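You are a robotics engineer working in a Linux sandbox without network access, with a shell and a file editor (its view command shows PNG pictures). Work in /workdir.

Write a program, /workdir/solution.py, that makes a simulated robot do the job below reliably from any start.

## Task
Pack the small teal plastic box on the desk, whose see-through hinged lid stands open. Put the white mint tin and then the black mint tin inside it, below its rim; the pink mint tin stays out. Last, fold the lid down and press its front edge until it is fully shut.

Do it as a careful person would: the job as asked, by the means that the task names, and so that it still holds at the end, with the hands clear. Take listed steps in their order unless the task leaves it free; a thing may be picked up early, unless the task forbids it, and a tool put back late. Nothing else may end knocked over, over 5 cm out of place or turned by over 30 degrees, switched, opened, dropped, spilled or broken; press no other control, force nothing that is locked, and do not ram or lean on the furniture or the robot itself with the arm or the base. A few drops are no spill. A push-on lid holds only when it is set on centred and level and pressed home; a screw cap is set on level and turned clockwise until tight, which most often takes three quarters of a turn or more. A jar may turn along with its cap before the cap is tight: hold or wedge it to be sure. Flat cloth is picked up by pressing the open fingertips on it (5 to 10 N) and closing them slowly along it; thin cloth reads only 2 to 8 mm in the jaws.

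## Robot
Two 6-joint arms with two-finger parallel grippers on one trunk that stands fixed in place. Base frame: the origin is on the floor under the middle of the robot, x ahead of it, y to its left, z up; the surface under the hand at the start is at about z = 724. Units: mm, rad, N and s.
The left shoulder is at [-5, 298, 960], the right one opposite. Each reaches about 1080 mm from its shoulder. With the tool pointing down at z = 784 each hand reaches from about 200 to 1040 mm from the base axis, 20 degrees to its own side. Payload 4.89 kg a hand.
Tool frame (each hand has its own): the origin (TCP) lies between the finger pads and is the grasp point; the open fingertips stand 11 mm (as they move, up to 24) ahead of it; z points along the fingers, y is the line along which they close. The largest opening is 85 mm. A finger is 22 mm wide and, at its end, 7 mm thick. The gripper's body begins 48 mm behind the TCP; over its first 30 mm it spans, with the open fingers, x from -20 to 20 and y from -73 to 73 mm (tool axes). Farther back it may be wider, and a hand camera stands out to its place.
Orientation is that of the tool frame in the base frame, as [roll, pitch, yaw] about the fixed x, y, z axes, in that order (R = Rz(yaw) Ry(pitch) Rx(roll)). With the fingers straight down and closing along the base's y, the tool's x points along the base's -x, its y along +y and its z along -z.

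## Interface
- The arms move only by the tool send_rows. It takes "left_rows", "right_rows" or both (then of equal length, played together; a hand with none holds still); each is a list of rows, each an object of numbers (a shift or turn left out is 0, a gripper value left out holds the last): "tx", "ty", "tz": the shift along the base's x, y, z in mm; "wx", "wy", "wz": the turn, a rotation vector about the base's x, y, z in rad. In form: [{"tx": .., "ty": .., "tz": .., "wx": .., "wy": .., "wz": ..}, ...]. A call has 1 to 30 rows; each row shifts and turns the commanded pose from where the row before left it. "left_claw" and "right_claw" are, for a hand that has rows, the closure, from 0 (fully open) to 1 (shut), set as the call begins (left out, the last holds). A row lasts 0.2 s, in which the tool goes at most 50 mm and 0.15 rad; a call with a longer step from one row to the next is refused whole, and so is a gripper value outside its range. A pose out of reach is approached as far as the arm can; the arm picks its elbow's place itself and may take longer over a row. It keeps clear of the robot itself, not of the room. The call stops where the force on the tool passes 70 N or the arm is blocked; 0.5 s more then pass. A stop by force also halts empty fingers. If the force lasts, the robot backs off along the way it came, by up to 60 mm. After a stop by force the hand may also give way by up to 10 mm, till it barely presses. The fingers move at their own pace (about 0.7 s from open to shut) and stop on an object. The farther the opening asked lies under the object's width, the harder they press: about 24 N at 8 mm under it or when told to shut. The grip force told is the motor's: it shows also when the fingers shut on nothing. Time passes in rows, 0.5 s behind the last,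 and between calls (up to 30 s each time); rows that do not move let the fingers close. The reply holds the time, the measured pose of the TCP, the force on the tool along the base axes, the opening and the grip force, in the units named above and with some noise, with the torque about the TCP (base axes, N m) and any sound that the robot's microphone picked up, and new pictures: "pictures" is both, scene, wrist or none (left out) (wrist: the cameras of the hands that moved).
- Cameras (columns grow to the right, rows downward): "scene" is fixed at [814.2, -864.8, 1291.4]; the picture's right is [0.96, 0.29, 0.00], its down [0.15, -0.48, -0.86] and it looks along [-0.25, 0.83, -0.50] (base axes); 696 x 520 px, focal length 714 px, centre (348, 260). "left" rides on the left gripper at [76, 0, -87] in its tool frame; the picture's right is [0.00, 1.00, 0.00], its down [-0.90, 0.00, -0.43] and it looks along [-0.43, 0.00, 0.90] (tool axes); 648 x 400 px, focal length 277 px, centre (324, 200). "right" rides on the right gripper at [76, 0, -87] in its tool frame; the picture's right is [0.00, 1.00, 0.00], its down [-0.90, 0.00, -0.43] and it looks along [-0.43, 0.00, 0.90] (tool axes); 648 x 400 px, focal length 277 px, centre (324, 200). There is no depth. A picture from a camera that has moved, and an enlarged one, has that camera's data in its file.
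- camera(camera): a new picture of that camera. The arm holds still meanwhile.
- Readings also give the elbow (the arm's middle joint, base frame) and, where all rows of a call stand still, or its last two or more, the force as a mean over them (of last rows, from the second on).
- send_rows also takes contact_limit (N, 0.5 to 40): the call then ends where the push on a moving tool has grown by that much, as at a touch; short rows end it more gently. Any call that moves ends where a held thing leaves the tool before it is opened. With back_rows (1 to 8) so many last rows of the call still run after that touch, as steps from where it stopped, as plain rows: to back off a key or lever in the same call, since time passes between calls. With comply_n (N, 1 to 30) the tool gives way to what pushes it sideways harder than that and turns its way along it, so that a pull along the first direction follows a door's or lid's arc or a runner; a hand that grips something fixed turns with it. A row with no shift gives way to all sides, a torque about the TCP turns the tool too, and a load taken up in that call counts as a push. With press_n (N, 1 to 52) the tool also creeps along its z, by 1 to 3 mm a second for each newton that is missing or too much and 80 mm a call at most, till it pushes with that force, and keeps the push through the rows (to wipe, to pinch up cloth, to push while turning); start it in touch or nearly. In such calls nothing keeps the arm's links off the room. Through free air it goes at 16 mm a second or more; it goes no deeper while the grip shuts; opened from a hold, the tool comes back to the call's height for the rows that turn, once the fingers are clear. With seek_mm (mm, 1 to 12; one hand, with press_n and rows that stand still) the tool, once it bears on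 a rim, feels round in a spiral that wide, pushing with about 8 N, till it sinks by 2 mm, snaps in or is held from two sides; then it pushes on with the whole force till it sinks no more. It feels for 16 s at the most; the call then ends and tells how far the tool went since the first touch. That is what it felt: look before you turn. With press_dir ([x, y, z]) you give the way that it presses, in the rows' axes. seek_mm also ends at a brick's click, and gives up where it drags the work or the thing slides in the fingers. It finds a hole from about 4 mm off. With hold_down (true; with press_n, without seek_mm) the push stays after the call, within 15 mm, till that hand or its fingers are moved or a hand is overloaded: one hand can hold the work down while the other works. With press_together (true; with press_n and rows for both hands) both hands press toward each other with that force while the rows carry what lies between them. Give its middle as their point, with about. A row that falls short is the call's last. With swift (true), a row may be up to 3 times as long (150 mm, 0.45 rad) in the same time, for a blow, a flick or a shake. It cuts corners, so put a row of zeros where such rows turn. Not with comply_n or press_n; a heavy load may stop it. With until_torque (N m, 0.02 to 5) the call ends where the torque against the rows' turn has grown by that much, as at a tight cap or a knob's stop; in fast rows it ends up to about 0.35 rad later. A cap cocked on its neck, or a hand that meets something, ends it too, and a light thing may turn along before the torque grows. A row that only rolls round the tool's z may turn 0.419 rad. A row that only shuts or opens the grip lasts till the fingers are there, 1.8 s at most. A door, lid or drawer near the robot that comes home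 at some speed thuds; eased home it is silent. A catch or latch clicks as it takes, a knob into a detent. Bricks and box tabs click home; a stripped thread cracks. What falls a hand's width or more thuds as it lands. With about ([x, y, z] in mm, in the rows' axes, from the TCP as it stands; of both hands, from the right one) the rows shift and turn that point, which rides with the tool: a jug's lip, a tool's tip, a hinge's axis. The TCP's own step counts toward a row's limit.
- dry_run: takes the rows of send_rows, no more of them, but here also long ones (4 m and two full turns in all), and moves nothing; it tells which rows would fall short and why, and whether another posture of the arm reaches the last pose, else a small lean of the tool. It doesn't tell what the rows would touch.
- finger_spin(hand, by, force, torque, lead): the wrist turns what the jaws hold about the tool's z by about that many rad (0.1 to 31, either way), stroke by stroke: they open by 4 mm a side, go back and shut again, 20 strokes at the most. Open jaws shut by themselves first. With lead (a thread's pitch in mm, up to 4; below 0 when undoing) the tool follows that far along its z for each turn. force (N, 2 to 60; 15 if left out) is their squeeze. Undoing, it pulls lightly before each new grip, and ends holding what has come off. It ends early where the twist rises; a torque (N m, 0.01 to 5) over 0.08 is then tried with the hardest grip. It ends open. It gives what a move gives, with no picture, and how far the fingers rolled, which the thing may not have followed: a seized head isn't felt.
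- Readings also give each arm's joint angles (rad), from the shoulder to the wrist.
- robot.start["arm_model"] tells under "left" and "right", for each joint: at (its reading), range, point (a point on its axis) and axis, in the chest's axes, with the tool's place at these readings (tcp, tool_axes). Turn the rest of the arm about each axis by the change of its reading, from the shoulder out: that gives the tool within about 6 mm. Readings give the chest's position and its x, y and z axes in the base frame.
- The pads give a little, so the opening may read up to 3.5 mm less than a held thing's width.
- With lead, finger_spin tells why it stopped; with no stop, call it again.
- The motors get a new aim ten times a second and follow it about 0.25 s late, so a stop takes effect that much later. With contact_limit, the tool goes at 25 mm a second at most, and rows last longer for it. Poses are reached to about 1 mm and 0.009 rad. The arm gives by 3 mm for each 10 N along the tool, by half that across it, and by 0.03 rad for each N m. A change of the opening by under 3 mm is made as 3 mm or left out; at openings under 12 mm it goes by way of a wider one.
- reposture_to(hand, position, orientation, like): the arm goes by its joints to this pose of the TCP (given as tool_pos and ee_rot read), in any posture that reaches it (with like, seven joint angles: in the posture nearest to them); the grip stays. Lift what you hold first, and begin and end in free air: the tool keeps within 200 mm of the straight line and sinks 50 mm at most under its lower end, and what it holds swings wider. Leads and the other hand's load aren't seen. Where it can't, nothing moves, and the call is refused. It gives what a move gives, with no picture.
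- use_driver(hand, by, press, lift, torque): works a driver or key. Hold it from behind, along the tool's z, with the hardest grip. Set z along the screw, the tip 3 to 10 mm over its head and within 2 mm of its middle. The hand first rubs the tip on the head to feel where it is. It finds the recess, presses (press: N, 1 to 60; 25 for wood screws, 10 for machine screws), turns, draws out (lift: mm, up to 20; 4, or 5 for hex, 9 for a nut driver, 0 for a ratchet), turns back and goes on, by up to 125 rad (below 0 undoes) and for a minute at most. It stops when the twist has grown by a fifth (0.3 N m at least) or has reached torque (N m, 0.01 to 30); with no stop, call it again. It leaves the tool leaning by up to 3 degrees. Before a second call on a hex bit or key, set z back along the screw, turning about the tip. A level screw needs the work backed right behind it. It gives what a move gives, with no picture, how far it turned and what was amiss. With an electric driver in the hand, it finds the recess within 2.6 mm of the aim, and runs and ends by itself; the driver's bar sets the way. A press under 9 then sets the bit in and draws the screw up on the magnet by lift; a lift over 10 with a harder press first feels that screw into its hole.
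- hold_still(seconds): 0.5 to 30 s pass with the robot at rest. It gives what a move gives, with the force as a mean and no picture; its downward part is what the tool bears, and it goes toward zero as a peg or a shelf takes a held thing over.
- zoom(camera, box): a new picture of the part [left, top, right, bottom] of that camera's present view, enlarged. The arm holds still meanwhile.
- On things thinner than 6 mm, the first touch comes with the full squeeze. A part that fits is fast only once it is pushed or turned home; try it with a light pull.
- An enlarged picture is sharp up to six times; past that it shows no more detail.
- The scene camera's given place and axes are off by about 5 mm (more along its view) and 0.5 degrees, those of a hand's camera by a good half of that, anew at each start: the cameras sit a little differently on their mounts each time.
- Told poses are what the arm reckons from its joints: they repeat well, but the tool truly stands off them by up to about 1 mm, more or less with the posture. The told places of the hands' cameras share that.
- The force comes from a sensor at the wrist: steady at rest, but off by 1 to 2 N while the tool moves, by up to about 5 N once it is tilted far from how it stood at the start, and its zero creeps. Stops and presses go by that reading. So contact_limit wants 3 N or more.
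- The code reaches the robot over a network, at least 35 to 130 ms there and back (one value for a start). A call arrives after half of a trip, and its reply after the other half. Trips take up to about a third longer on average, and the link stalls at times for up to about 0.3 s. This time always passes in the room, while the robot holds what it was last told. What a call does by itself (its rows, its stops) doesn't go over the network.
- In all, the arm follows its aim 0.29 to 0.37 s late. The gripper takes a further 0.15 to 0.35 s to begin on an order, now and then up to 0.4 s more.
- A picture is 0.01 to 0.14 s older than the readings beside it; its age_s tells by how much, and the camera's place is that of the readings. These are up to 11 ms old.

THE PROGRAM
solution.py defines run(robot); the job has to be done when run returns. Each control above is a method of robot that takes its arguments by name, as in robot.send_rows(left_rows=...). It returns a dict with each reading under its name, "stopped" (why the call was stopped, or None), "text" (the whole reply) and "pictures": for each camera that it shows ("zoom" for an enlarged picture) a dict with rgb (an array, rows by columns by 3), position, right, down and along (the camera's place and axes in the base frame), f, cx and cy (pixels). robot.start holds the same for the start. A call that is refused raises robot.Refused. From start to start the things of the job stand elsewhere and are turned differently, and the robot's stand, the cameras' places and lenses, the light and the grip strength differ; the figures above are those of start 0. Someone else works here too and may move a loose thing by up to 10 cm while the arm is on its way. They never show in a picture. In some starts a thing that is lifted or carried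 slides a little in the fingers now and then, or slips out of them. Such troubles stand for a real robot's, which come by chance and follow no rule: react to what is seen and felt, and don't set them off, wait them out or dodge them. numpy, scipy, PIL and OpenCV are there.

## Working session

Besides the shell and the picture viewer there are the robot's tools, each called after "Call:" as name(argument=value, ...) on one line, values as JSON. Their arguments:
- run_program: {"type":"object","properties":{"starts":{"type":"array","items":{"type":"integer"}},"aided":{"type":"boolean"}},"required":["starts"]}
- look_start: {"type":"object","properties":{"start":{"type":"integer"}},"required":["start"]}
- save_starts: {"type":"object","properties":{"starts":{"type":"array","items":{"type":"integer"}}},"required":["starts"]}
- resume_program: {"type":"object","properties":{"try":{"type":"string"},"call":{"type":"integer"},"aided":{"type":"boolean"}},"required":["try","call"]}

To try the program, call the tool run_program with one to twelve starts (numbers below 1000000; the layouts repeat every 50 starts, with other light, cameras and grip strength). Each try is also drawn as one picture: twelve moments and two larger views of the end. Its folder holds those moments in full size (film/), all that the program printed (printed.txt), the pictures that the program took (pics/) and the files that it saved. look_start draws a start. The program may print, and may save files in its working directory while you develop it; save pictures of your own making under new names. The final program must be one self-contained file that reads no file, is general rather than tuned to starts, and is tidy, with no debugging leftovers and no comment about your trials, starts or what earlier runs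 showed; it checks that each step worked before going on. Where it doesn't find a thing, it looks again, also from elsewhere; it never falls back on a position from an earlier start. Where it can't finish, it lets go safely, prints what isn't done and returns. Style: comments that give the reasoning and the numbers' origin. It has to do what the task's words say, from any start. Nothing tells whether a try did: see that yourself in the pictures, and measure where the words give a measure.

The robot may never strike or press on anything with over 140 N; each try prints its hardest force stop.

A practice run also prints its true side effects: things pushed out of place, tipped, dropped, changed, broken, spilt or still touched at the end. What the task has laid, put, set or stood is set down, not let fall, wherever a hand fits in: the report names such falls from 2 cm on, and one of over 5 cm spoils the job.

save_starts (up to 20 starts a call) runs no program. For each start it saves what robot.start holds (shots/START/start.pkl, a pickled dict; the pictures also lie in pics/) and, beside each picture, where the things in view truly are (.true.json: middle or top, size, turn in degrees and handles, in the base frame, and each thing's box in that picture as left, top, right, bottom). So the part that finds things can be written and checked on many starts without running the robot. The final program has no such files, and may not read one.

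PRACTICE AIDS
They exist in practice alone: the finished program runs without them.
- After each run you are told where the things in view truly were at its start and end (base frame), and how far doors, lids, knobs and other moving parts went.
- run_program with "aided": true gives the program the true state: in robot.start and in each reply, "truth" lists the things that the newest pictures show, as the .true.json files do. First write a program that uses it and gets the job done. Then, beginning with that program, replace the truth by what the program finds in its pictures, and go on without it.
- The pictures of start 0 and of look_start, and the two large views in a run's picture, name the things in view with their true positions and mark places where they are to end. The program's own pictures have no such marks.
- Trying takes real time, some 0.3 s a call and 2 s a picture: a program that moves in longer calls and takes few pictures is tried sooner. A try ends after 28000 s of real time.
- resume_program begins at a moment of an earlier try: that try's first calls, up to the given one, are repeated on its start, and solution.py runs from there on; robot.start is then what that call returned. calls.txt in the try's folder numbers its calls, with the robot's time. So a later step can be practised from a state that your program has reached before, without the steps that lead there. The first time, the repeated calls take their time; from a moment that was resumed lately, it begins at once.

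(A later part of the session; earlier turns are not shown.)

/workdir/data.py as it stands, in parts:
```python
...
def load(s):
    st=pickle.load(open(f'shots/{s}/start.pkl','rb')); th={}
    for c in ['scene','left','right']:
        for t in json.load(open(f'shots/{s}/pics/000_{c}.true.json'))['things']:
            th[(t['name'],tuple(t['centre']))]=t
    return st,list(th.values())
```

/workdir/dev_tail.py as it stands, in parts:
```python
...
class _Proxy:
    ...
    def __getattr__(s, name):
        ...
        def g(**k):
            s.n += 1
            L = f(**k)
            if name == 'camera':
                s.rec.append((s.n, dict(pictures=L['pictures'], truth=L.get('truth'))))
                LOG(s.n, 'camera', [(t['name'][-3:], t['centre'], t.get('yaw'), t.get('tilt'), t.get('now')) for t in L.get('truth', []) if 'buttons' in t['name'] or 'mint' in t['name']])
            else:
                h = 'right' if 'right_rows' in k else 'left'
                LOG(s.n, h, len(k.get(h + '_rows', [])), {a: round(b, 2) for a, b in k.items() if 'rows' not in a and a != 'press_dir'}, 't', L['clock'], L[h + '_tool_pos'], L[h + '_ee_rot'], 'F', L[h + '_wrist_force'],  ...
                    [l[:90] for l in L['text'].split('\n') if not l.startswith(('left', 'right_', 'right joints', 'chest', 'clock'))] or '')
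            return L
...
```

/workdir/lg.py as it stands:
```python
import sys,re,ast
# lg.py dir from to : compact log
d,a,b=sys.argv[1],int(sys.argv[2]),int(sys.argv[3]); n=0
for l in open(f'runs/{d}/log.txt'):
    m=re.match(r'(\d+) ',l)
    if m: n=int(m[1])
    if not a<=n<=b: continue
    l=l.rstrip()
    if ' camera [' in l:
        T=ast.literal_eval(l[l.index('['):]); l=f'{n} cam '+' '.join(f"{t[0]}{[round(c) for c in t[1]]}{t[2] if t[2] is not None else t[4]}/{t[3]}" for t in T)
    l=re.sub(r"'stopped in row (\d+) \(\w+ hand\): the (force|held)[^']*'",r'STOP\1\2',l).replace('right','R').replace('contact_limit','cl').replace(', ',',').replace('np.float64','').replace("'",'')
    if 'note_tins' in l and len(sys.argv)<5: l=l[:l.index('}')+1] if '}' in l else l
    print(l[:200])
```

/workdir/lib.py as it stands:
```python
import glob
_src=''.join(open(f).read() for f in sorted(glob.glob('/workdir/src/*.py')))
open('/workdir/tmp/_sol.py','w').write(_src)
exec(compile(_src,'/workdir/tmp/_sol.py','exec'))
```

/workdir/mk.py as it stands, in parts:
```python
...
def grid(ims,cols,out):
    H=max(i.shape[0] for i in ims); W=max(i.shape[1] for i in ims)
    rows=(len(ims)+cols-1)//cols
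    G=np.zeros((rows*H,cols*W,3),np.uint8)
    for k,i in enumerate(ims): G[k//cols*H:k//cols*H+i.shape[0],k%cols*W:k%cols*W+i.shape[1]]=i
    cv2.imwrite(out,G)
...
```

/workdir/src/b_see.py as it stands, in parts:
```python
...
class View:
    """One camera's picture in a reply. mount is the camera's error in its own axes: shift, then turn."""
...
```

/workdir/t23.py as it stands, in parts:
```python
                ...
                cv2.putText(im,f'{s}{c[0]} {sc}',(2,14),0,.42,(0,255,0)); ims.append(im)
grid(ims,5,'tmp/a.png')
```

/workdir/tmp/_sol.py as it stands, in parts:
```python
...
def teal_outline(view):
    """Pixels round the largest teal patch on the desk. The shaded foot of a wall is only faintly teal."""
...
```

```bash
cd /workdir && python3 lg.py 012_start2 24 85; echo;  python3 lg.py 012_start16 17 36
```

```text
24 R 19 {cl: 4.0} t 50.0 [757.1,0.6,738.9] [3.141,0.103,-2.265] F [0.2,-0.3,1.5] w 81.2 0.6 j6 -0.511 [STOP19force]
25 R 1 {} t 50.8 [756.4,1.4,744.1] [-3.14,0.105,-2.265] F [-0.1,-0.3,0.3] w 81.2 0.1 j6 -0.51
26 cam tin[757,1,732]50.0/0 box[626,-240,745]-92.0/0 tin[645,-29,732]-29.0/0 lid[671,-241,808]100.0/None tin[820,100,732]-160.0/0
  == check_box (394,np.int64(0),(1.7))
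27 cam tin[757,1,732]50.0/0 box[626,-240,745]-92.0/0 tin[645,-29,732]-29.0/0 lid[671,-241,808]100.0/None tin[820,100,732]-160.0/0
  == note_tins ({white}
28 R 3 {R_claw: 0.32} t 52.9 [756.4,1.4,744.3] [-3.14,0.105,-2.265] F [-0.2,-0.5,0.5] w 70.0 21.5 j6 -0.51
29 R 20 {} t 57.8 [623.6,-195.3,794.9] [3.14,0.108,3.113] F [-0.3,0.0,0.1] w 70.0 21.8 j6 0.192
30 R 3 {R_claw: 0.0} t 59.5 [623.6,-195.3,794.9] [3.14,0.108,3.105] F [0.1,0.0,0.3] w 85.2 0.0 j6 0.201
  ## dropped at [  4. -44.] 795
31 R 4 {} t 61.0 [623.3,-195.6,949.9] [3.14,0.11,3.105] F [0.3,-0.3,-0.4] w 85.2 0.2 j6 0.201
32 R 12 {R_claw: 0.0} t 64.1 [692.9,-222.0,949.5] [3.138,-0.005,1.575] F [-0.3,0.0,0.0] w 85.2 0.1 j6 1.665
33 cam tin[630,-231,736]0.0/0 box[626,-240,745]-92.0/0 tin[645,-29,732]-29.0/0 lid[671,-242,808]100.0/None tin[820,100,732]-160.0/0
34 R 4 {R_claw: 0.0} t 65.6 [553.2,-222.3,949.5] [-3.14,-0.002,1.576] F [0.1,-0.4,0.1] w 85.2 0.1 j6 1.691
35 cam tin[630,-231,736]0.0/0 box[626,-240,745]-92.0/0 tin[645,-29,732]-29.0/0 lid[671,-242,808]100.0/None
36 R 25 {R_claw: 0.0} t 71.3 [553.4,-169.1,949.4] [3.142,-0.003,-1.578] F [-0.2,-0.3,0.0] w 85.2 0.0 j6 -1.337
37 cam tin[630,-231,736]0.0/0 box[626,-240,745]-92.0/0 tin[645,-29,732]-29.0/0 lid[671,-242,808]100.0/None tin[820,100,732]-160.0/0
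38 R 4 {R_claw: 0.0} t 72.8 [693.5,-170.4,949.4] [3.134,0.005,-1.571] F [-0.2,0.0,0.3] w 85.2 0.1 j6 -1.396
39 cam tin[630,-231,736]0.0/0 box[626,-240,745]-92.0/0 tin[645,-29,732]-29.0/0 lid[671,-242,808]100.0/None tin[820,100,732]-160.0/0
  == follow_box ([626.0,-239.5,177.9],[0.81,427.0,0.02])
  == note_tins ({black}
  == examine (white,np.True_,([629.7,-231.0,741.4],[-3.0,-9.0],4,[0.85,0.83,0.83,0.81]))
  == choose (black,(R,1.57,0.0,11.0,0.1))
40 R 20 {R_claw: 0.05} t 79.4 [643.9,-29.1,825.0] [-3.137,0.103,2.651] F [-0.2,0.1,0.5] w 81.2 0.1 j6 0.916
41 cam tin[630,-231,736]0.0/0 box[626,-240,745]-92.0/0 tin[645,-29,732]-29.0/0 lid[671,-242,808]100.0/None tin[820,100,732]-160.0/0
  == note_tins ({black}
42 R 1 {} t 80.7 [644.8,-28.5,804.8] [-3.14,0.105,2.652] F [0.2,-0.3,1.1] w 81.2 0.1 j6 0.916
43 R 19 {cl: 4.0} t 85.1 [644.9,-28.8,739.0] [3.141,0.105,2.652] F [0.0,0.5,1.5] w 81.2 0.3 j6 0.916 [STOP19force]
44 R 1 {} t 86.0 [644.5,-29.0,743.9] [3.141,0.105,2.652] F [-0.2,-0.1,0.1] w 81.2 0.1 j6 0.916
45 cam tin[630,-231,736]0.0/0 box[626,-240,745]-92.0/0 tin[645,-29,732]-29.0/0 lid[671,-242,808]100.0/None tin[820,100,732]-160.0/0
  == check_box (446,np.int64(0),(1.4))
46 cam tin[630,-231,736]0.0/0 box[626,-240,745]-92.0/0 tin[645,-29,732]-29.0/0 lid[671,-242,808]100.0/None tin[820,100,732]-160.0/0
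  == note_tins (set(),{pink: [820.0,100.6,-69.8]}
47 R 6 {} t 88.3 [644.4,-28.9,949.5] [3.141,0.105,2.652] F [-0.1,-0.1,0.1] w 81.2 0.1 j6 0.916
48 R 9 {R_claw: 0.0} t 90.8 [714.9,-55.4,950.1] [-3.138,0.0,1.562] F [0.0,-0.2,0.3] w 85.2 0.0 j6 1.906
49 cam tin[630,-231,736]0.0/0 box[626,-240,745]-92.0/0 tin[645,-29,732]-29.0/0 lid[671,-242,808]100.0/None tin[820,100,732]-160.0/0
50 R 4 {R_claw: 0.0} t 92.3 [574.8,-54.8,949.5] [3.141,-0.002,1.572] F [0.2,-0.2,-0.1] w 85.2 0.2 j6 1.972
51 cam tin[630,-231,736]0.0/0 box[626,-240,745]-92.0/0 tin[645,-29,732]-29.0/0 lid[671,-242,808]100.0/None tin[820,100,732]-160.0/0
52 R 25 {R_claw: 0.0} t 98.0 [574.6,-2.3,949.9] [-3.138,0.0,-1.567] F [0.4,-0.2,0.3] w 85.2 0.0 j6 -1.094
53 cam tin[630,-231,736]0.0/0 box[626,-240,745]-92.0/0 tin[645,-29,732]-29.0/0 lid[671,-242,808]100.0/None tin[820,100,732]-160.0/0
54 R 4 {R_claw: 0.0} t 99.6 [714.7,-2.9,948.8] [3.141,-0.002,-1.568] F [-0.5,0.2,0.3] w 85.2 0.0 j6 -1.18
55 cam tin[630,-231,736]0.0/0 box[626,-240,745]-92.0/0 tin[645,-29,732]-29.0/0 lid[671,-242,808]100.0/None tin[820,100,732]-160.0/0
  == note_tins ({pink,black}
  == examine (black,np.False_,([644.8,-28.9,737.8],[-11.0,-211.0],0,[0.95,0.96,0.95,0.96]))
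  == choose (black,(R,1.57,0.0,11.0,0.1))
56 R 20 {R_claw: 0.05} t 106.4 [644.6,-28.2,824.0] [3.14,0.107,2.644] F [-0.1,0.1,0.4] w 81.2 0.0 j6 0.922
57 cam tin[630,-231,736]0.0/0 box[626,-240,745]-92.0/0 tin[645,-29,732]-29.0/0 lid[671,-242,808]100.0/None tin[820,100,732]-160.0/0
  == note_tins ({black}
58 R 1 {} t 107.7 [643.6,-28.5,804.7] [-3.142,0.105,2.644] F [0.1,0.2,0.4] w 81.2 0.0 j6 0.922
59 R 19 {cl: 4.0} t 112.1 [644.8,-28.2,738.9] [3.142,0.105,2.653] F [0.2,0.4,1.3] w 81.2 0.3 j6 0.913 [STOP19force]
60 R 1 {} t 113.0 [644.4,-28.5,743.9] [3.142,0.105,2.653] F [-0.1,-0.2,-0.1] w 81.2 0.0 j6 0.913
61 cam tin[630,-231,736]0.0/0 box[626,-240,745]-92.0/0 tin[645,-29,732]-29.0/0 lid[671,-242,808]100.0/None tin[820,100,732]-160.0/0
  == check_box (448,np.int64(0),(1.4))
62 cam tin[630,-231,736]0.0/0 box[626,-240,745]-92.0/0 tin[645,-29,732]-29.0/0 lid[671,-242,808]100.0/None tin[820,100,732]-160.0/0
  == note_tins (set(),{pink: [820.1,100.2,-69.9]}
63 R 6 {} t 115.4 [643.7,-28.7,949.5] [3.14,0.105,2.653] F [0.1,0.0,-0.2] w 81.2 0.0 j6 0.913
64 R 9 {R_claw: 0.0} t 117.8 [714.8,-54.7,949.9] [3.14,0.003,1.573] F [-0.4,0.0,0.3] w 85.2 0.0 j6 1.901
65 cam tin[630,-231,736]0.0/0 box[626,-240,745]-92.0/0 tin[645,-29,732]-29.0/0 lid[671,-242,808]100.0/None tin[820,100,732]-160.0/0
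66 R 4 {R_claw: 0.0} t 119.4 [574.5,-53.7,949.6] [3.138,0.003,1.574] F [0.3,-0.2,0.1] w 85.2 0.0 j6 1.974
67 cam tin[630,-231,736]0.0/0 box[626,-240,745]-92.0/0 tin[645,-29,732]-29.0/0 lid[671,-242,808]100.0/None tin[820,100,732]-160.0/0
68 R 25 {R_claw: 0.0} t 125.1 [574.3,-1.3,949.1] [-3.138,-0.003,-1.57] F [0.0,-0.3,0.0] w 85.2 0.0 j6 -1.089
69 cam tin[630,-231,736]0.0/0 box[626,-240,745]-92.0/0 tin[645,-29,732]-29.0/0 lid[671,-242,808]100.0/None tin[820,100,732]-160.0/0
70 R 4 {R_claw: 0.0} t 126.6 [714.5,-1.8,949.5] [3.138,0.002,-1.571] F [0.0,0.3,0.5] w 85.2 0.1 j6 -1.176
71 cam tin[630,-231,736]0.0/0 box[626,-240,745]-92.0/0 tin[645,-29,732]-29.0/0 lid[671,-242,808]100.0/None tin[820,100,732]-160.0/0
  == note_tins ({pink,black}
  == examine (black,np.False_,([644.6,-28.9,738.5],[-11.0,-211.0],0,[0.95,0.95,0.95,0.96]))
  == choose (black,(R,1.57,0.0,11.0,0.1))
72 R 20 {R_claw: 0.05} t 133.3 [644.5,-29.4,825.3] [3.138,0.101,2.648] F [0.0,-0.2,0.8] w 81.2 0.1 j6 0.916
73 cam tin[630,-231,736]0.0/0 box[626,-240,745]-92.0/0 tin[645,-29,732]-29.0/0 lid[671,-242,808]100.0/None tin[820,100,732]-160.0/0
  == note_tins ({black}
74 R 1 {} t 134.6 [644.8,-29.3,804.1] [-3.14,0.108,2.648] F [0.0,-0.1,0.1] w 81.2 0.1 j6 0.918
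75 R 19 {cl: 4.0} t 139.1 [645.5,-29.3,739.1] [3.142,0.108,2.648] F [-0.3,0.0,0.4] w 81.2 0.0 j6 0.918 [STOP19force]
76 R 1 {} t 140.0 [645.1,-29.2,744.1] [-3.14,0.108,2.648] F [-0.3,0.0,0.0] w 81.2 0.0 j6 0.918
77 cam tin[630,-231,736]0.0/0 box[626,-240,745]-92.0/0 tin[645,-29,732]-29.0/0 lid[671,-242,808]100.0/None tin[820,100,732]-160.0/0
  == check_box (447,np.int64(0),(1.5))
78 cam tin[630,-231,736]0.0/0 box[626,-240,745]-92.0/0 tin[645,-29,732]-29.0/0 lid[671,-242,808]100.0/None tin[820,100,732]-160.0/0
  == note_tins (set(),{pink: [820.2,100.1,-70.1]}
79 R 6 {} t 142.4 [645.5,-29.4,949.7] [-3.14,0.108,2.648] F [-0.3,-0.3,-0.2] w 81.2 0.2 j6 0.918
80 R 9 {R_claw: 0.0} t 144.9 [715.2,-54.9,949.3] [-3.137,-0.002,1.571] F [-0.4,0.1,0.1] w 85.2 0.1 j6 1.897
81 cam tin[630,-231,736]0.0/0 box[626,-240,745]-92.0/0 tin[645,-29,732]-29.0/0 lid[671,-242,808]100.0/None tin[820,100,732]-160.0/0
82 R 4 {R_claw: 0.0} t 146.4 [575.2,-55.7,949.0] [3.138,-0.007,1.573] F [-0.1,-0.2,0.1] w 85.2 0.1 j6 1.969
83 cam tin[630,-231,736]0.0/0 box[626,-240,745]-92.0/0 tin[645,-29,732]-29.0/0 lid[671,-242,808]100.0/None tin[820,100,732]-160.0/0
84 R 25 {R_claw: 0.0} t 152.1 [575.6,-2.9,949.5] [3.14,0.004,-1.571] F [-0.3,-0.3,-0.1] w 85.2 0.1 j6 -1.094
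85 cam tin[630,-231,736]0.0/0 box[626,-240,745]-92.0/0 tin[645,-29,732]-29.0/0 lid[671,-242,808]100.0/None tin[820,100,732]-160.0/0

17 cam tin[631,186,732]-124.0/0 box[779,-178,745]103.0/0 tin[762,-51,732]-9.0/0 lid[735,-188,808]100.0/None tin[820,100,732]-160.0/0
18 R 24 {R_claw: 0.0} t 38.1 [745.8,-186.4,948.7] [-3.136,0.003,0.253] F [-0.3,-0.5,0.5] w 85.2 0.1 j6 3.03
19 cam tin[631,186,732]-124.0/0 box[779,-178,745]103.0/0 tin[762,-51,732]-9.0/0 lid[735,-188,808]100.0/None tin[820,100,732]-160.0/0
  == follow_box ([778.9,-177.8,13.0],[1.0,127.0,0.0])
  == survey (box,[778.9,-177.8,13.0],lid,[164,-56],((1.0),np.int64(127),(0.0)),{R: ([-2.3,3.4,0.4],[0.27,0.23,-0.04]),left: ([-0.1,0.3,-2.4],[-0.25,-0.01,-0.12]),scene: ([-1.1,3.4,-0.8],[-0.07,0.03,-0
  == choose (white,(R,-1.57,0.0,11.0,0.1))
20 R 30 {R_claw: 0.05} t 45.7 [631.9,185.5,948.3] [-3.138,0.103,-2.155] F [-0.6,0.3,0.2] w 81.2 0.1 j6 -0.34
21 R 4 {R_claw: 0.05} t 47.2 [631.8,185.3,824.7] [-3.139,0.105,-2.157] F [-0.5,0.0,0.3] w 81.2 0.0 j6 -0.339
22 cam tin[631,186,732]-124.0/0 box[779,-178,745]103.0/0 tin[762,-51,732]-9.0/0 lid[735,-188,808]100.0/None tin[820,100,732]-160.0/0
  == note_tins ({white}
23 R 1 {} t 48.4 [631.7,185.5,804.4] [3.14,0.104,-2.159] F [-1.2,0.4,0.7] w 81.2 0.0 j6 -0.34
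24 R 19 {cl: 4.0} t 52.2 [632.1,185.4,751.6] [3.14,0.104,-2.159] F [-1.5,0.9,1.5] w 81.2 0.3 j6 -0.339 [STOP16force]
25 R 5 {} t 53.9 [631.7,185.1,949.4] [3.136,0.105,-2.159] F [-0.2,-0.1,0.2] w 81.2 0.0 j6 -0.34
26 R 20 {R_claw: 0.0} t 58.6 [701.4,161.7,949.1] [-3.136,0.0,1.569] F [-1.3,0.0,0.5] w 85.2 0.0 j6 2.154
27 cam tin[690,168,732]-123.0/0 box[779,-178,745]103.0/0 tin[762,-51,732]-9.0/0 lid[735,-188,808]100.0/None tin[820,100,732]-160.0/0
28 R 4 {R_claw: 0.0} t 60.1 [561.6,160.7,949.3] [3.138,-0.004,1.569] F [-0.1,0.3,0.4] w 85.2 0.0 j6 2.255
29 cam tin[690,168,732]-123.0/0 box[779,-178,745]103.0/0 tin[762,-51,732]-9.0/0 lid[735,-188,808]100.0/None tin[820,100,732]-160.0/0
30 R 25 {R_claw: 0.0} t 65.8 [561.9,213.2,949.6] [-3.14,-0.004,-1.57] F [-0.7,0.2,-0.3] w 85.2 0.1 j6 -0.836
31 cam tin[690,168,732]-123.0/0 box[779,-178,745]103.0/0 tin[762,-51,732]-9.0/0 lid[735,-188,808]100.0/None tin[820,100,732]-160.0/0
32 R 4 {R_claw: 0.0} t 67.4 [681.8,193.9,949.1] [3.142,-0.004,-1.571] F [-0.1,-0.1,0.3] w 85.2 0.1 j6 -0.944
33 cam tin[690,168,732]-123.0/0 box[779,-178,745]103.0/0 tin[762,-51,732]-9.0/0 lid[735,-188,808]100.0/None tin[820,100,732]-160.0/0
  == note_tins ({pink,white,black}
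  == examine (white,np.False_,([690.2,168.1,739.1],[-8.0,357.0],3,[0.92,0.93,0.91,0.91]))
  == choose (white,(R,-1.57,0.0,11.0,0.1))
34 R 9 {R_claw: 0.05} t 71.8 [690.7,168.3,824.8] [3.142,0.11,-2.143] F [-0.6,0.8,0.4] w 81.2 0.0 j6 -0.414
35 cam tin[690,168,732]-123.0/0 box[779,-178,745]103.0/0 tin[762,-51,732]-9.0/0 lid[735,-188,808]100.0/None tin[820,100,732]-160.0/0
  == note_tins ({pink,white}
36 R 1 {} t 73.1 [690.7,168.3,804.6] [3.142,0.11,-2.143] F [-0.4,0.2,0.4] w 81.2 0.0 j6 -0.414
```

```bash
cd /workdir && cat > t25.py <<'EOF'
from lib import *; import pickle,sys; from mk import grid
# t25.py run:n ... [teal]
ims=[]
for a in sys.argv[1:]:
    teal=a.endswith('t'); r,n=a.rstrip('t').split(':'); R=pickle.load(open(f'runs/{r}/rec.pkl','rb')); rec=dict(R['rec'])[int(n)]; cam=list(rec['pictures'])[0]
    v=View(rec,cam,R['mounts'][cam]); im=v.rgb[:,:,::-1].astype(np.uint8).copy()
    if teal:
        for x,y in teal_outline(v).astype(int): im[y,x]=(0,0,255)
    cv2.putText(im,a,(4,14),0,.5,(0,255,0)); ims.append(im)
grid(ims,3,'tmp/a.png')
EOF
python3 t25.py 012_start13:3t 012_start13:5t 012_start13:7t 012_start13:9t 012_start13:11t 012_start2:46 012_start10:37 012_start21:33 012_start21:37; grep -n "no longer" -B6 runs/012_start6/log.txt | cut -c1-200 | head
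```

```text
(no output)
```

View /workdir/tmp/a.png

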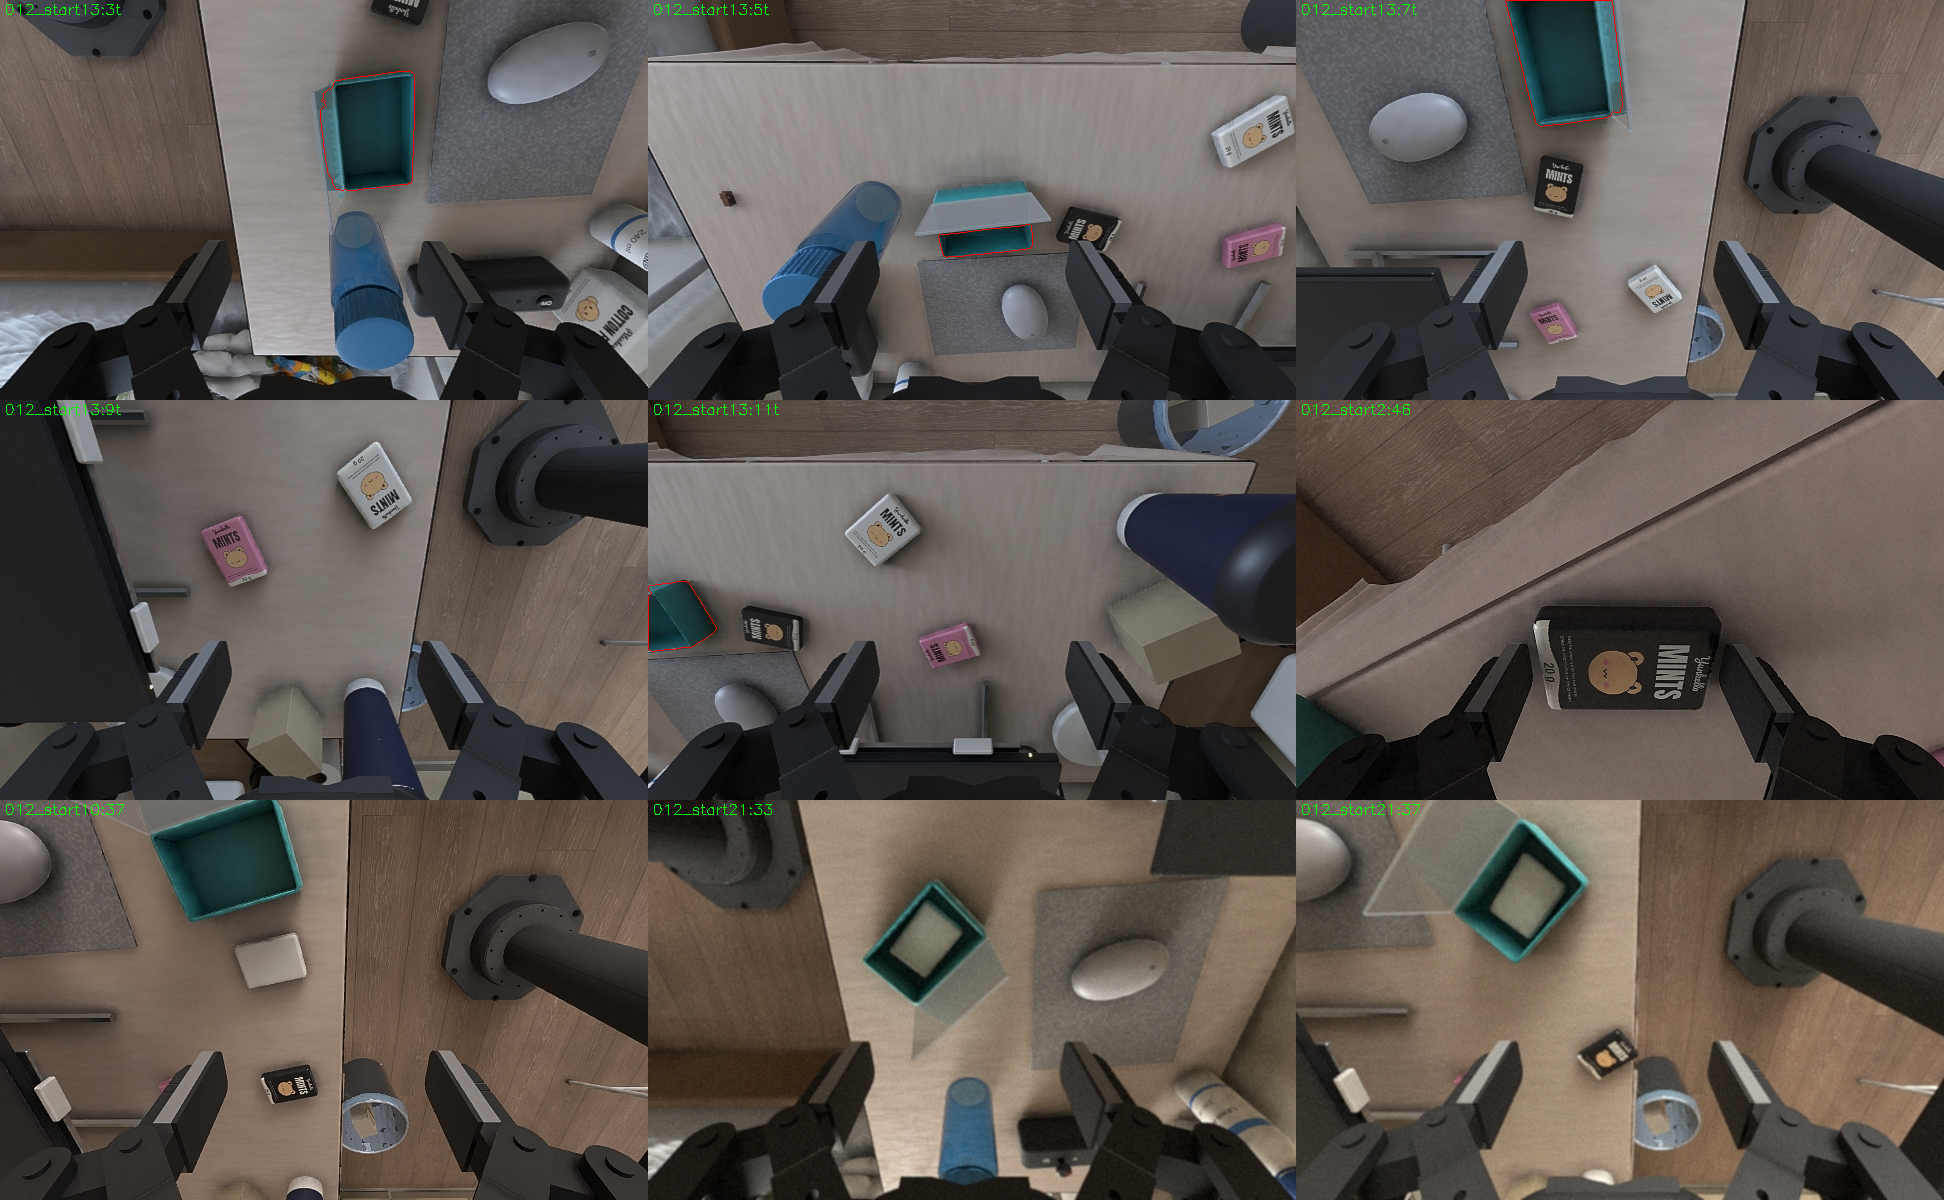

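```bash
cd /workdir && for s in 2 6 16; do echo "--- $s"; python3 lg.py 012_start$s 0 999 | grep -E "##|== examine|== nudge|slide_in|press_lid|!!" | grep -v "black,np.False_,(\[64" | cut -c1-150; done; python3 lg.py 012_start6 44 52
```

```text
--- 2
  ## dropped at [  4. -44.] 795
  == examine (white,np.True_,([629.7,-231.0,741.4],[-3.0,-9.0],4,[0.85,0.83,0.83,0.81]))
  ## dropped at [  4. -32.] 796
  == nudge ([620.1,-223.1,3.1],[619.5,-240.2,3.1],6)
  == examine (black,np.False_,([625.5,-223.3,766.6],[1.0,-17.0],19,[0.95,0.95,0.95,0.95]))
  == examine (black,np.True_,([624.0,-235.5,756.1],[3.0,1.0],0,[0.95,0.95,0.95,0.95]))
  == press_lid ((796.3),(793.0),True,15)
--- 6
  ## dropped at [ 19. -53.] 795
  == nudge ([656.7,-85.3,4.4],[712.2,-90.2,4.4],6)
  == examine (white,np.False_,([657.4,-82.9,778.8],[17.0,-54.0],0,[0.9,0.89,0.89,0.91]))
  == examine (white,np.True_,([706.1,-81.6,742.6],[-0.0,-8.0],3,[0.85,0.85,0.85,0.83]))
  == examine (black,np.False_,([668.6,69.5,738.2],[-132.0,-90.0],3,[0.97,0.97,0.96,0.97]))
  == slide_in_grip [-0.4,6.0,3.0,0.96]
  == examine (black,np.True_,([713.0,-86.9,756.3],[3.0,-0.0],0,[0.96,0.96,0.96,0.96]))
  == press_lid ((796.2),(792.8),True,15)
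--- 16
  == examine (white,np.False_,([690.2,168.1,739.1],[-8.0,357.0],3,[0.92,0.93,0.91,0.91]))
  ## dropped at [ 20. -37.] 796
  == nudge ([789.1,-191.9,0.3],[784.8,-176.2,0.3],6)
  == examine (white,np.False_,([776.9,-195.3,760.0],[-6.0,-16.0],34,[0.83,0.85,0.85,0.89]))
  == nudge ([789.0,-191.5,0.2],[785.3,-176.5,0.3],6)
  == examine (white,np.False_,([776.6,-194.6,760.0],[-6.0,-15.0],34,[0.85,0.84,0.84,0.84]))
  == nudge ([789.0,-191.3,0.2],[785.3,-176.4,0.3],6)
  == examine (white,np.False_,([776.6,-194.4,760.2],[-6.0,-15.0],34,[0.85,0.85,0.84,0.85]))
  == nudge ([789.0,-191.1,0.2],[785.3,-176.6,0.3],6)
  == examine (white,np.False_,([776.7,-194.2,759.9],[-6.0,-15.0],34,[0.84,0.85,0.83,0.85]))
  == examine (white,np.True_,([775.2,-188.9,741.1],[-6.0,-10.0],7,[0.81,0.82,0.79,0.79]))
  ## dropped at [ 19. -15.] 794
  == examine (black,np.True_,([786.2,-193.2,754.7],[3.0,-16.0],1,[0.96,0.96,0.95,0.95]))
  == press_lid ((795.3),(792.5),True,15)
44 R 22 {R_claw: 0.0} t 90.0 [782.3,-116.8,948.0] [3.14,0.0,1.571] F [-0.5,0.2,-0.1] w 85.2 0.1 j6 1.796
45 cam tin[706,-82,736]72.0/0 box[714,-84,745]-18.0/0 tin[629,109,732]-6.0/0 lid[728,-41,808]100.0/None tin[820,100,732]-160.0/0
46 R 4 {R_claw: 0.0} t 91.6 [642.5,-116.6,948.9] [3.138,0.0,1.572] F [0.2,0.1,0.2] w 85.2 0.1 j6 1.845
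47 cam tin[706,-82,736]72.0/0 box[714,-84,745]-18.0/0 tin[629,109,732]-6.0/0 lid[728,-41,808]100.0/None tin[820,100,732]-160.0/0
48 R 25 {R_claw: 0.0} t 97.4 [642.0,-64.1,948.9] [-3.14,-0.001,-1.567] F [-0.4,-0.4,0.4] w 85.2 0.1 j6 -1.222
49 cam tin[706,-82,736]72.0/0 box[714,-84,745]-18.0/0 tin[629,109,732]-6.0/0 lid[728,-41,808]100.0/None tin[820,100,732]-160.0/0
50 R 4 {R_claw: 0.0} t 99.1 [782.1,-63.3,949.1] [3.14,-0.002,-1.569] F [-0.4,0.3,0.0] w 85.2 0.1 j6 -1.281
51 cam tin[706,-82,736]72.0/0 box[714,-84,745]-18.0/0 tin[629,109,732]-6.0/0 lid[728,-41,808]100.0/None tin[820,100,732]-160.0/0
  == follow_box ([713.8,-84.2,-108.0],[0.92,445.0,0.0])
  == note_tins ({pink,black}
  == examine (white,np.True_,([706.1,-81.6,742.6],[-0.0,-8.0],3,[0.85,0.85,0.85,0.83]))
  == choose (black,(R,1.57,0.0,11.0,0.1))
52 R 17 {R_claw: 0.05} t 105.2 [629.1,109.4,824.7] [3.141,0.103,3.047] F [0.2,-0.4,0.7] w 81.2 0.1 j6 0.688
```

```bash
cd /workdir && python3 lg.py 012_start16 44 76 | grep -v "cam\|R_claw: 0.0"; python3 lg.py 012_start16 0 999 | grep cam | sed -n '24,40p' | cut -c1-80; python3 t25.py 012_start16:49 012_start16:53 012_start16:55
```

```text
  ## dropped at [ 20. -37.] 796
45 R 4 {} t 97.5 [806.5,-209.1,949.2] [3.141,0.103,0.363] F [-0.2,0.0,0.2] w 84.9 0.0 j6 2.89
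  == follow_box ([778.5,-177.9,15.3],[0.53,352.0,0.06])
  == note_tins ({pink,black}
54 R 30 {R_claw: 1.0} t 117.5 [802.1,-189.2,949.4] [-3.138,0.096,0.904] F [0.1,0.2,0.3] w 0.0 25.8 j6 2.389
55 R 9 {R_claw: 1.0} t 120.0 [789.4,-190.0,824.8] [3.141,0.106,0.274] F [-0.1,0.0,0.5] w 0.0 25.2 j6 3.002
56 R 18 {cl: 4.0} t 123.1 [789.4,-190.9,785.0] [3.142,0.106,0.265] F [0.8,0.3,0.7] w 0.0 25.7 j6 3.011 [STOP13force]
57 R 6 {press_n: 4.0} t 124.9 [784.3,-176.6,778.8] [3.142,0.106,0.265] F [-0.1,-0.2,0.4] w 0.0 26.0 j6 3.028
58 R 3 {} t 126.2 [784.3,-177.0,808.7] [3.142,0.106,0.265] F [0.5,0.4,0.4] w 0.0 26.0 j6 3.028
  == nudge ([789.1,-191.9,0.3],[784.8,-176.2,0.3],6)
  == examine (white,np.False_,([776.9,-195.3,760.0],[-6.0,-16.0],34,[0.83,0.85,0.85,0.89]))
59 R 4 {} t 127.7 [784.6,-176.9,949.9] [3.142,0.106,0.265] F [-0.2,-0.4,0.1] w 0.0 25.7 j6 3.028
  == follow_box ([779.0,-178.0,14.0],[0.56,402.0,0.03])
  == note_tins ({pink,black}
68 R 30 {R_claw: 1.0} t 148.4 [798.2,-186.2,949.4] [-3.14,0.088,0.878] F [0.2,-0.9,0.2] w 0.0 25.4 j6 2.416
69 R 9 {R_claw: 1.0} t 150.8 [788.7,-192.1,825.5] [-3.14,0.104,0.244] F [0.7,0.5,0.6] w 0.0 25.9 j6 3.028
70 R 18 {cl: 4.0} t 153.9 [788.6,-191.5,785.9] [-3.14,0.104,0.244] F [-0.2,1.0,1.0] w 0.0 25.9 j6 3.028 [STOP12force]
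71 R 6 {press_n: 4.0} t 155.7 [784.8,-176.9,779.2] [-3.14,0.104,0.244] F [-0.2,0.0,-0.1] w 0.0 25.5 j6 3.049
72 R 3 {} t 157.0 [784.5,-176.9,809.4] [-3.14,0.104,0.244] F [-0.2,0.3,0.3] w 0.0 25.7 j6 3.047
  == nudge ([789.0,-191.5,0.2],[785.3,-176.5,0.3],6)
  == examine (white,np.False_,([776.6,-194.6,760.0],[-6.0,-15.0],34,[0.85,0.84,0.84,0.84]))
73 R 4 {} t 158.4 [785.0,-176.8,950.0] [-3.14,0.104,0.244] F [0.5,-0.2,-0.3] w 0.0 26.2 j6 3.047
65 cam tin[778,-198,753]13.0/32 box[779,-178,745]103.0/0 tin[762,-51,732]-9.0/0 
67 cam tin[778,-198,753]13.0/32 box[779,-178,745]103.0/0 tin[762,-51,732]-9.0/0 
75 cam tin[778,-198,753]13.0/31 box[779,-178,745]103.0/0 tin[762,-51,732]-9.0/0 
77 cam tin[778,-198,753]13.0/31 box[779,-178,745]103.0/0 tin[762,-51,732]-9.0/0 
79 cam tin[778,-198,753]13.0/31 box[779,-178,745]103.0/0 tin[762,-51,732]-9.0/0 
81 cam tin[778,-198,753]13.0/31 box[779,-178,745]103.0/0 tin[762,-51,732]-9.0/0 
89 cam tin[778,-198,753]13.0/31 box[780,-178,745]103.0/0 tin[762,-51,732]-9.0/0 
91 cam tin[778,-198,753]13.0/31 box[780,-178,745]103.0/0 tin[762,-51,732]-9.0/0 
93 cam tin[778,-198,753]13.0/31 box[780,-178,745]103.0/0 tin[762,-51,732]-9.0/0 
95 cam tin[778,-198,753]13.0/31 box[780,-178,745]103.0/0 tin[762,-51,732]-9.0/0 
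103 cam tin[776,-189,736]13.0/0 box[780,-178,745]103.0/0 tin[762,-51,732]-9.0/0 
105 cam tin[776,-189,736]13.0/0 box[780,-178,745]103.0/0 tin[762,-51,732]-9.0/0 
107 cam tin[776,-189,736]13.0/0 box[780,-178,745]103.0/0 tin[762,-51,732]-9.0/0 
109 cam tin[776,-189,736]13.0/0 box[780,-178,745]103.0/0 tin[762,-51,732]-9.0/0 
111 cam tin[776,-189,736]13.0/0 box[780,-178,745]103.0/0 tin[762,-51,732]-9.0/0 
115 cam tin[776,-189,736]13.0/0 box[780,-178,745]103.0/0 tin[762,-51,732]-9.0/0 
116 cam tin[776,-189,736]13.0/0 box[780,-178,745]103.0/0 tin[762,-51,732]-9.0/0 Traceback (most recent call last):
  File "/workdir/t25.py", line 5, in <module>
    teal=a.endswith('t'); r,n=a.rstrip('t').split(':'); R=pickle.load(open(f'runs/{r}/rec.pkl','rb')); rec=dict(R['rec'])[int(n)]; cam=list(rec['pictures'])[0]
                                                                                                           ~~~~~~~~~~~~~~^^^^^^^^
KeyError: 55
```

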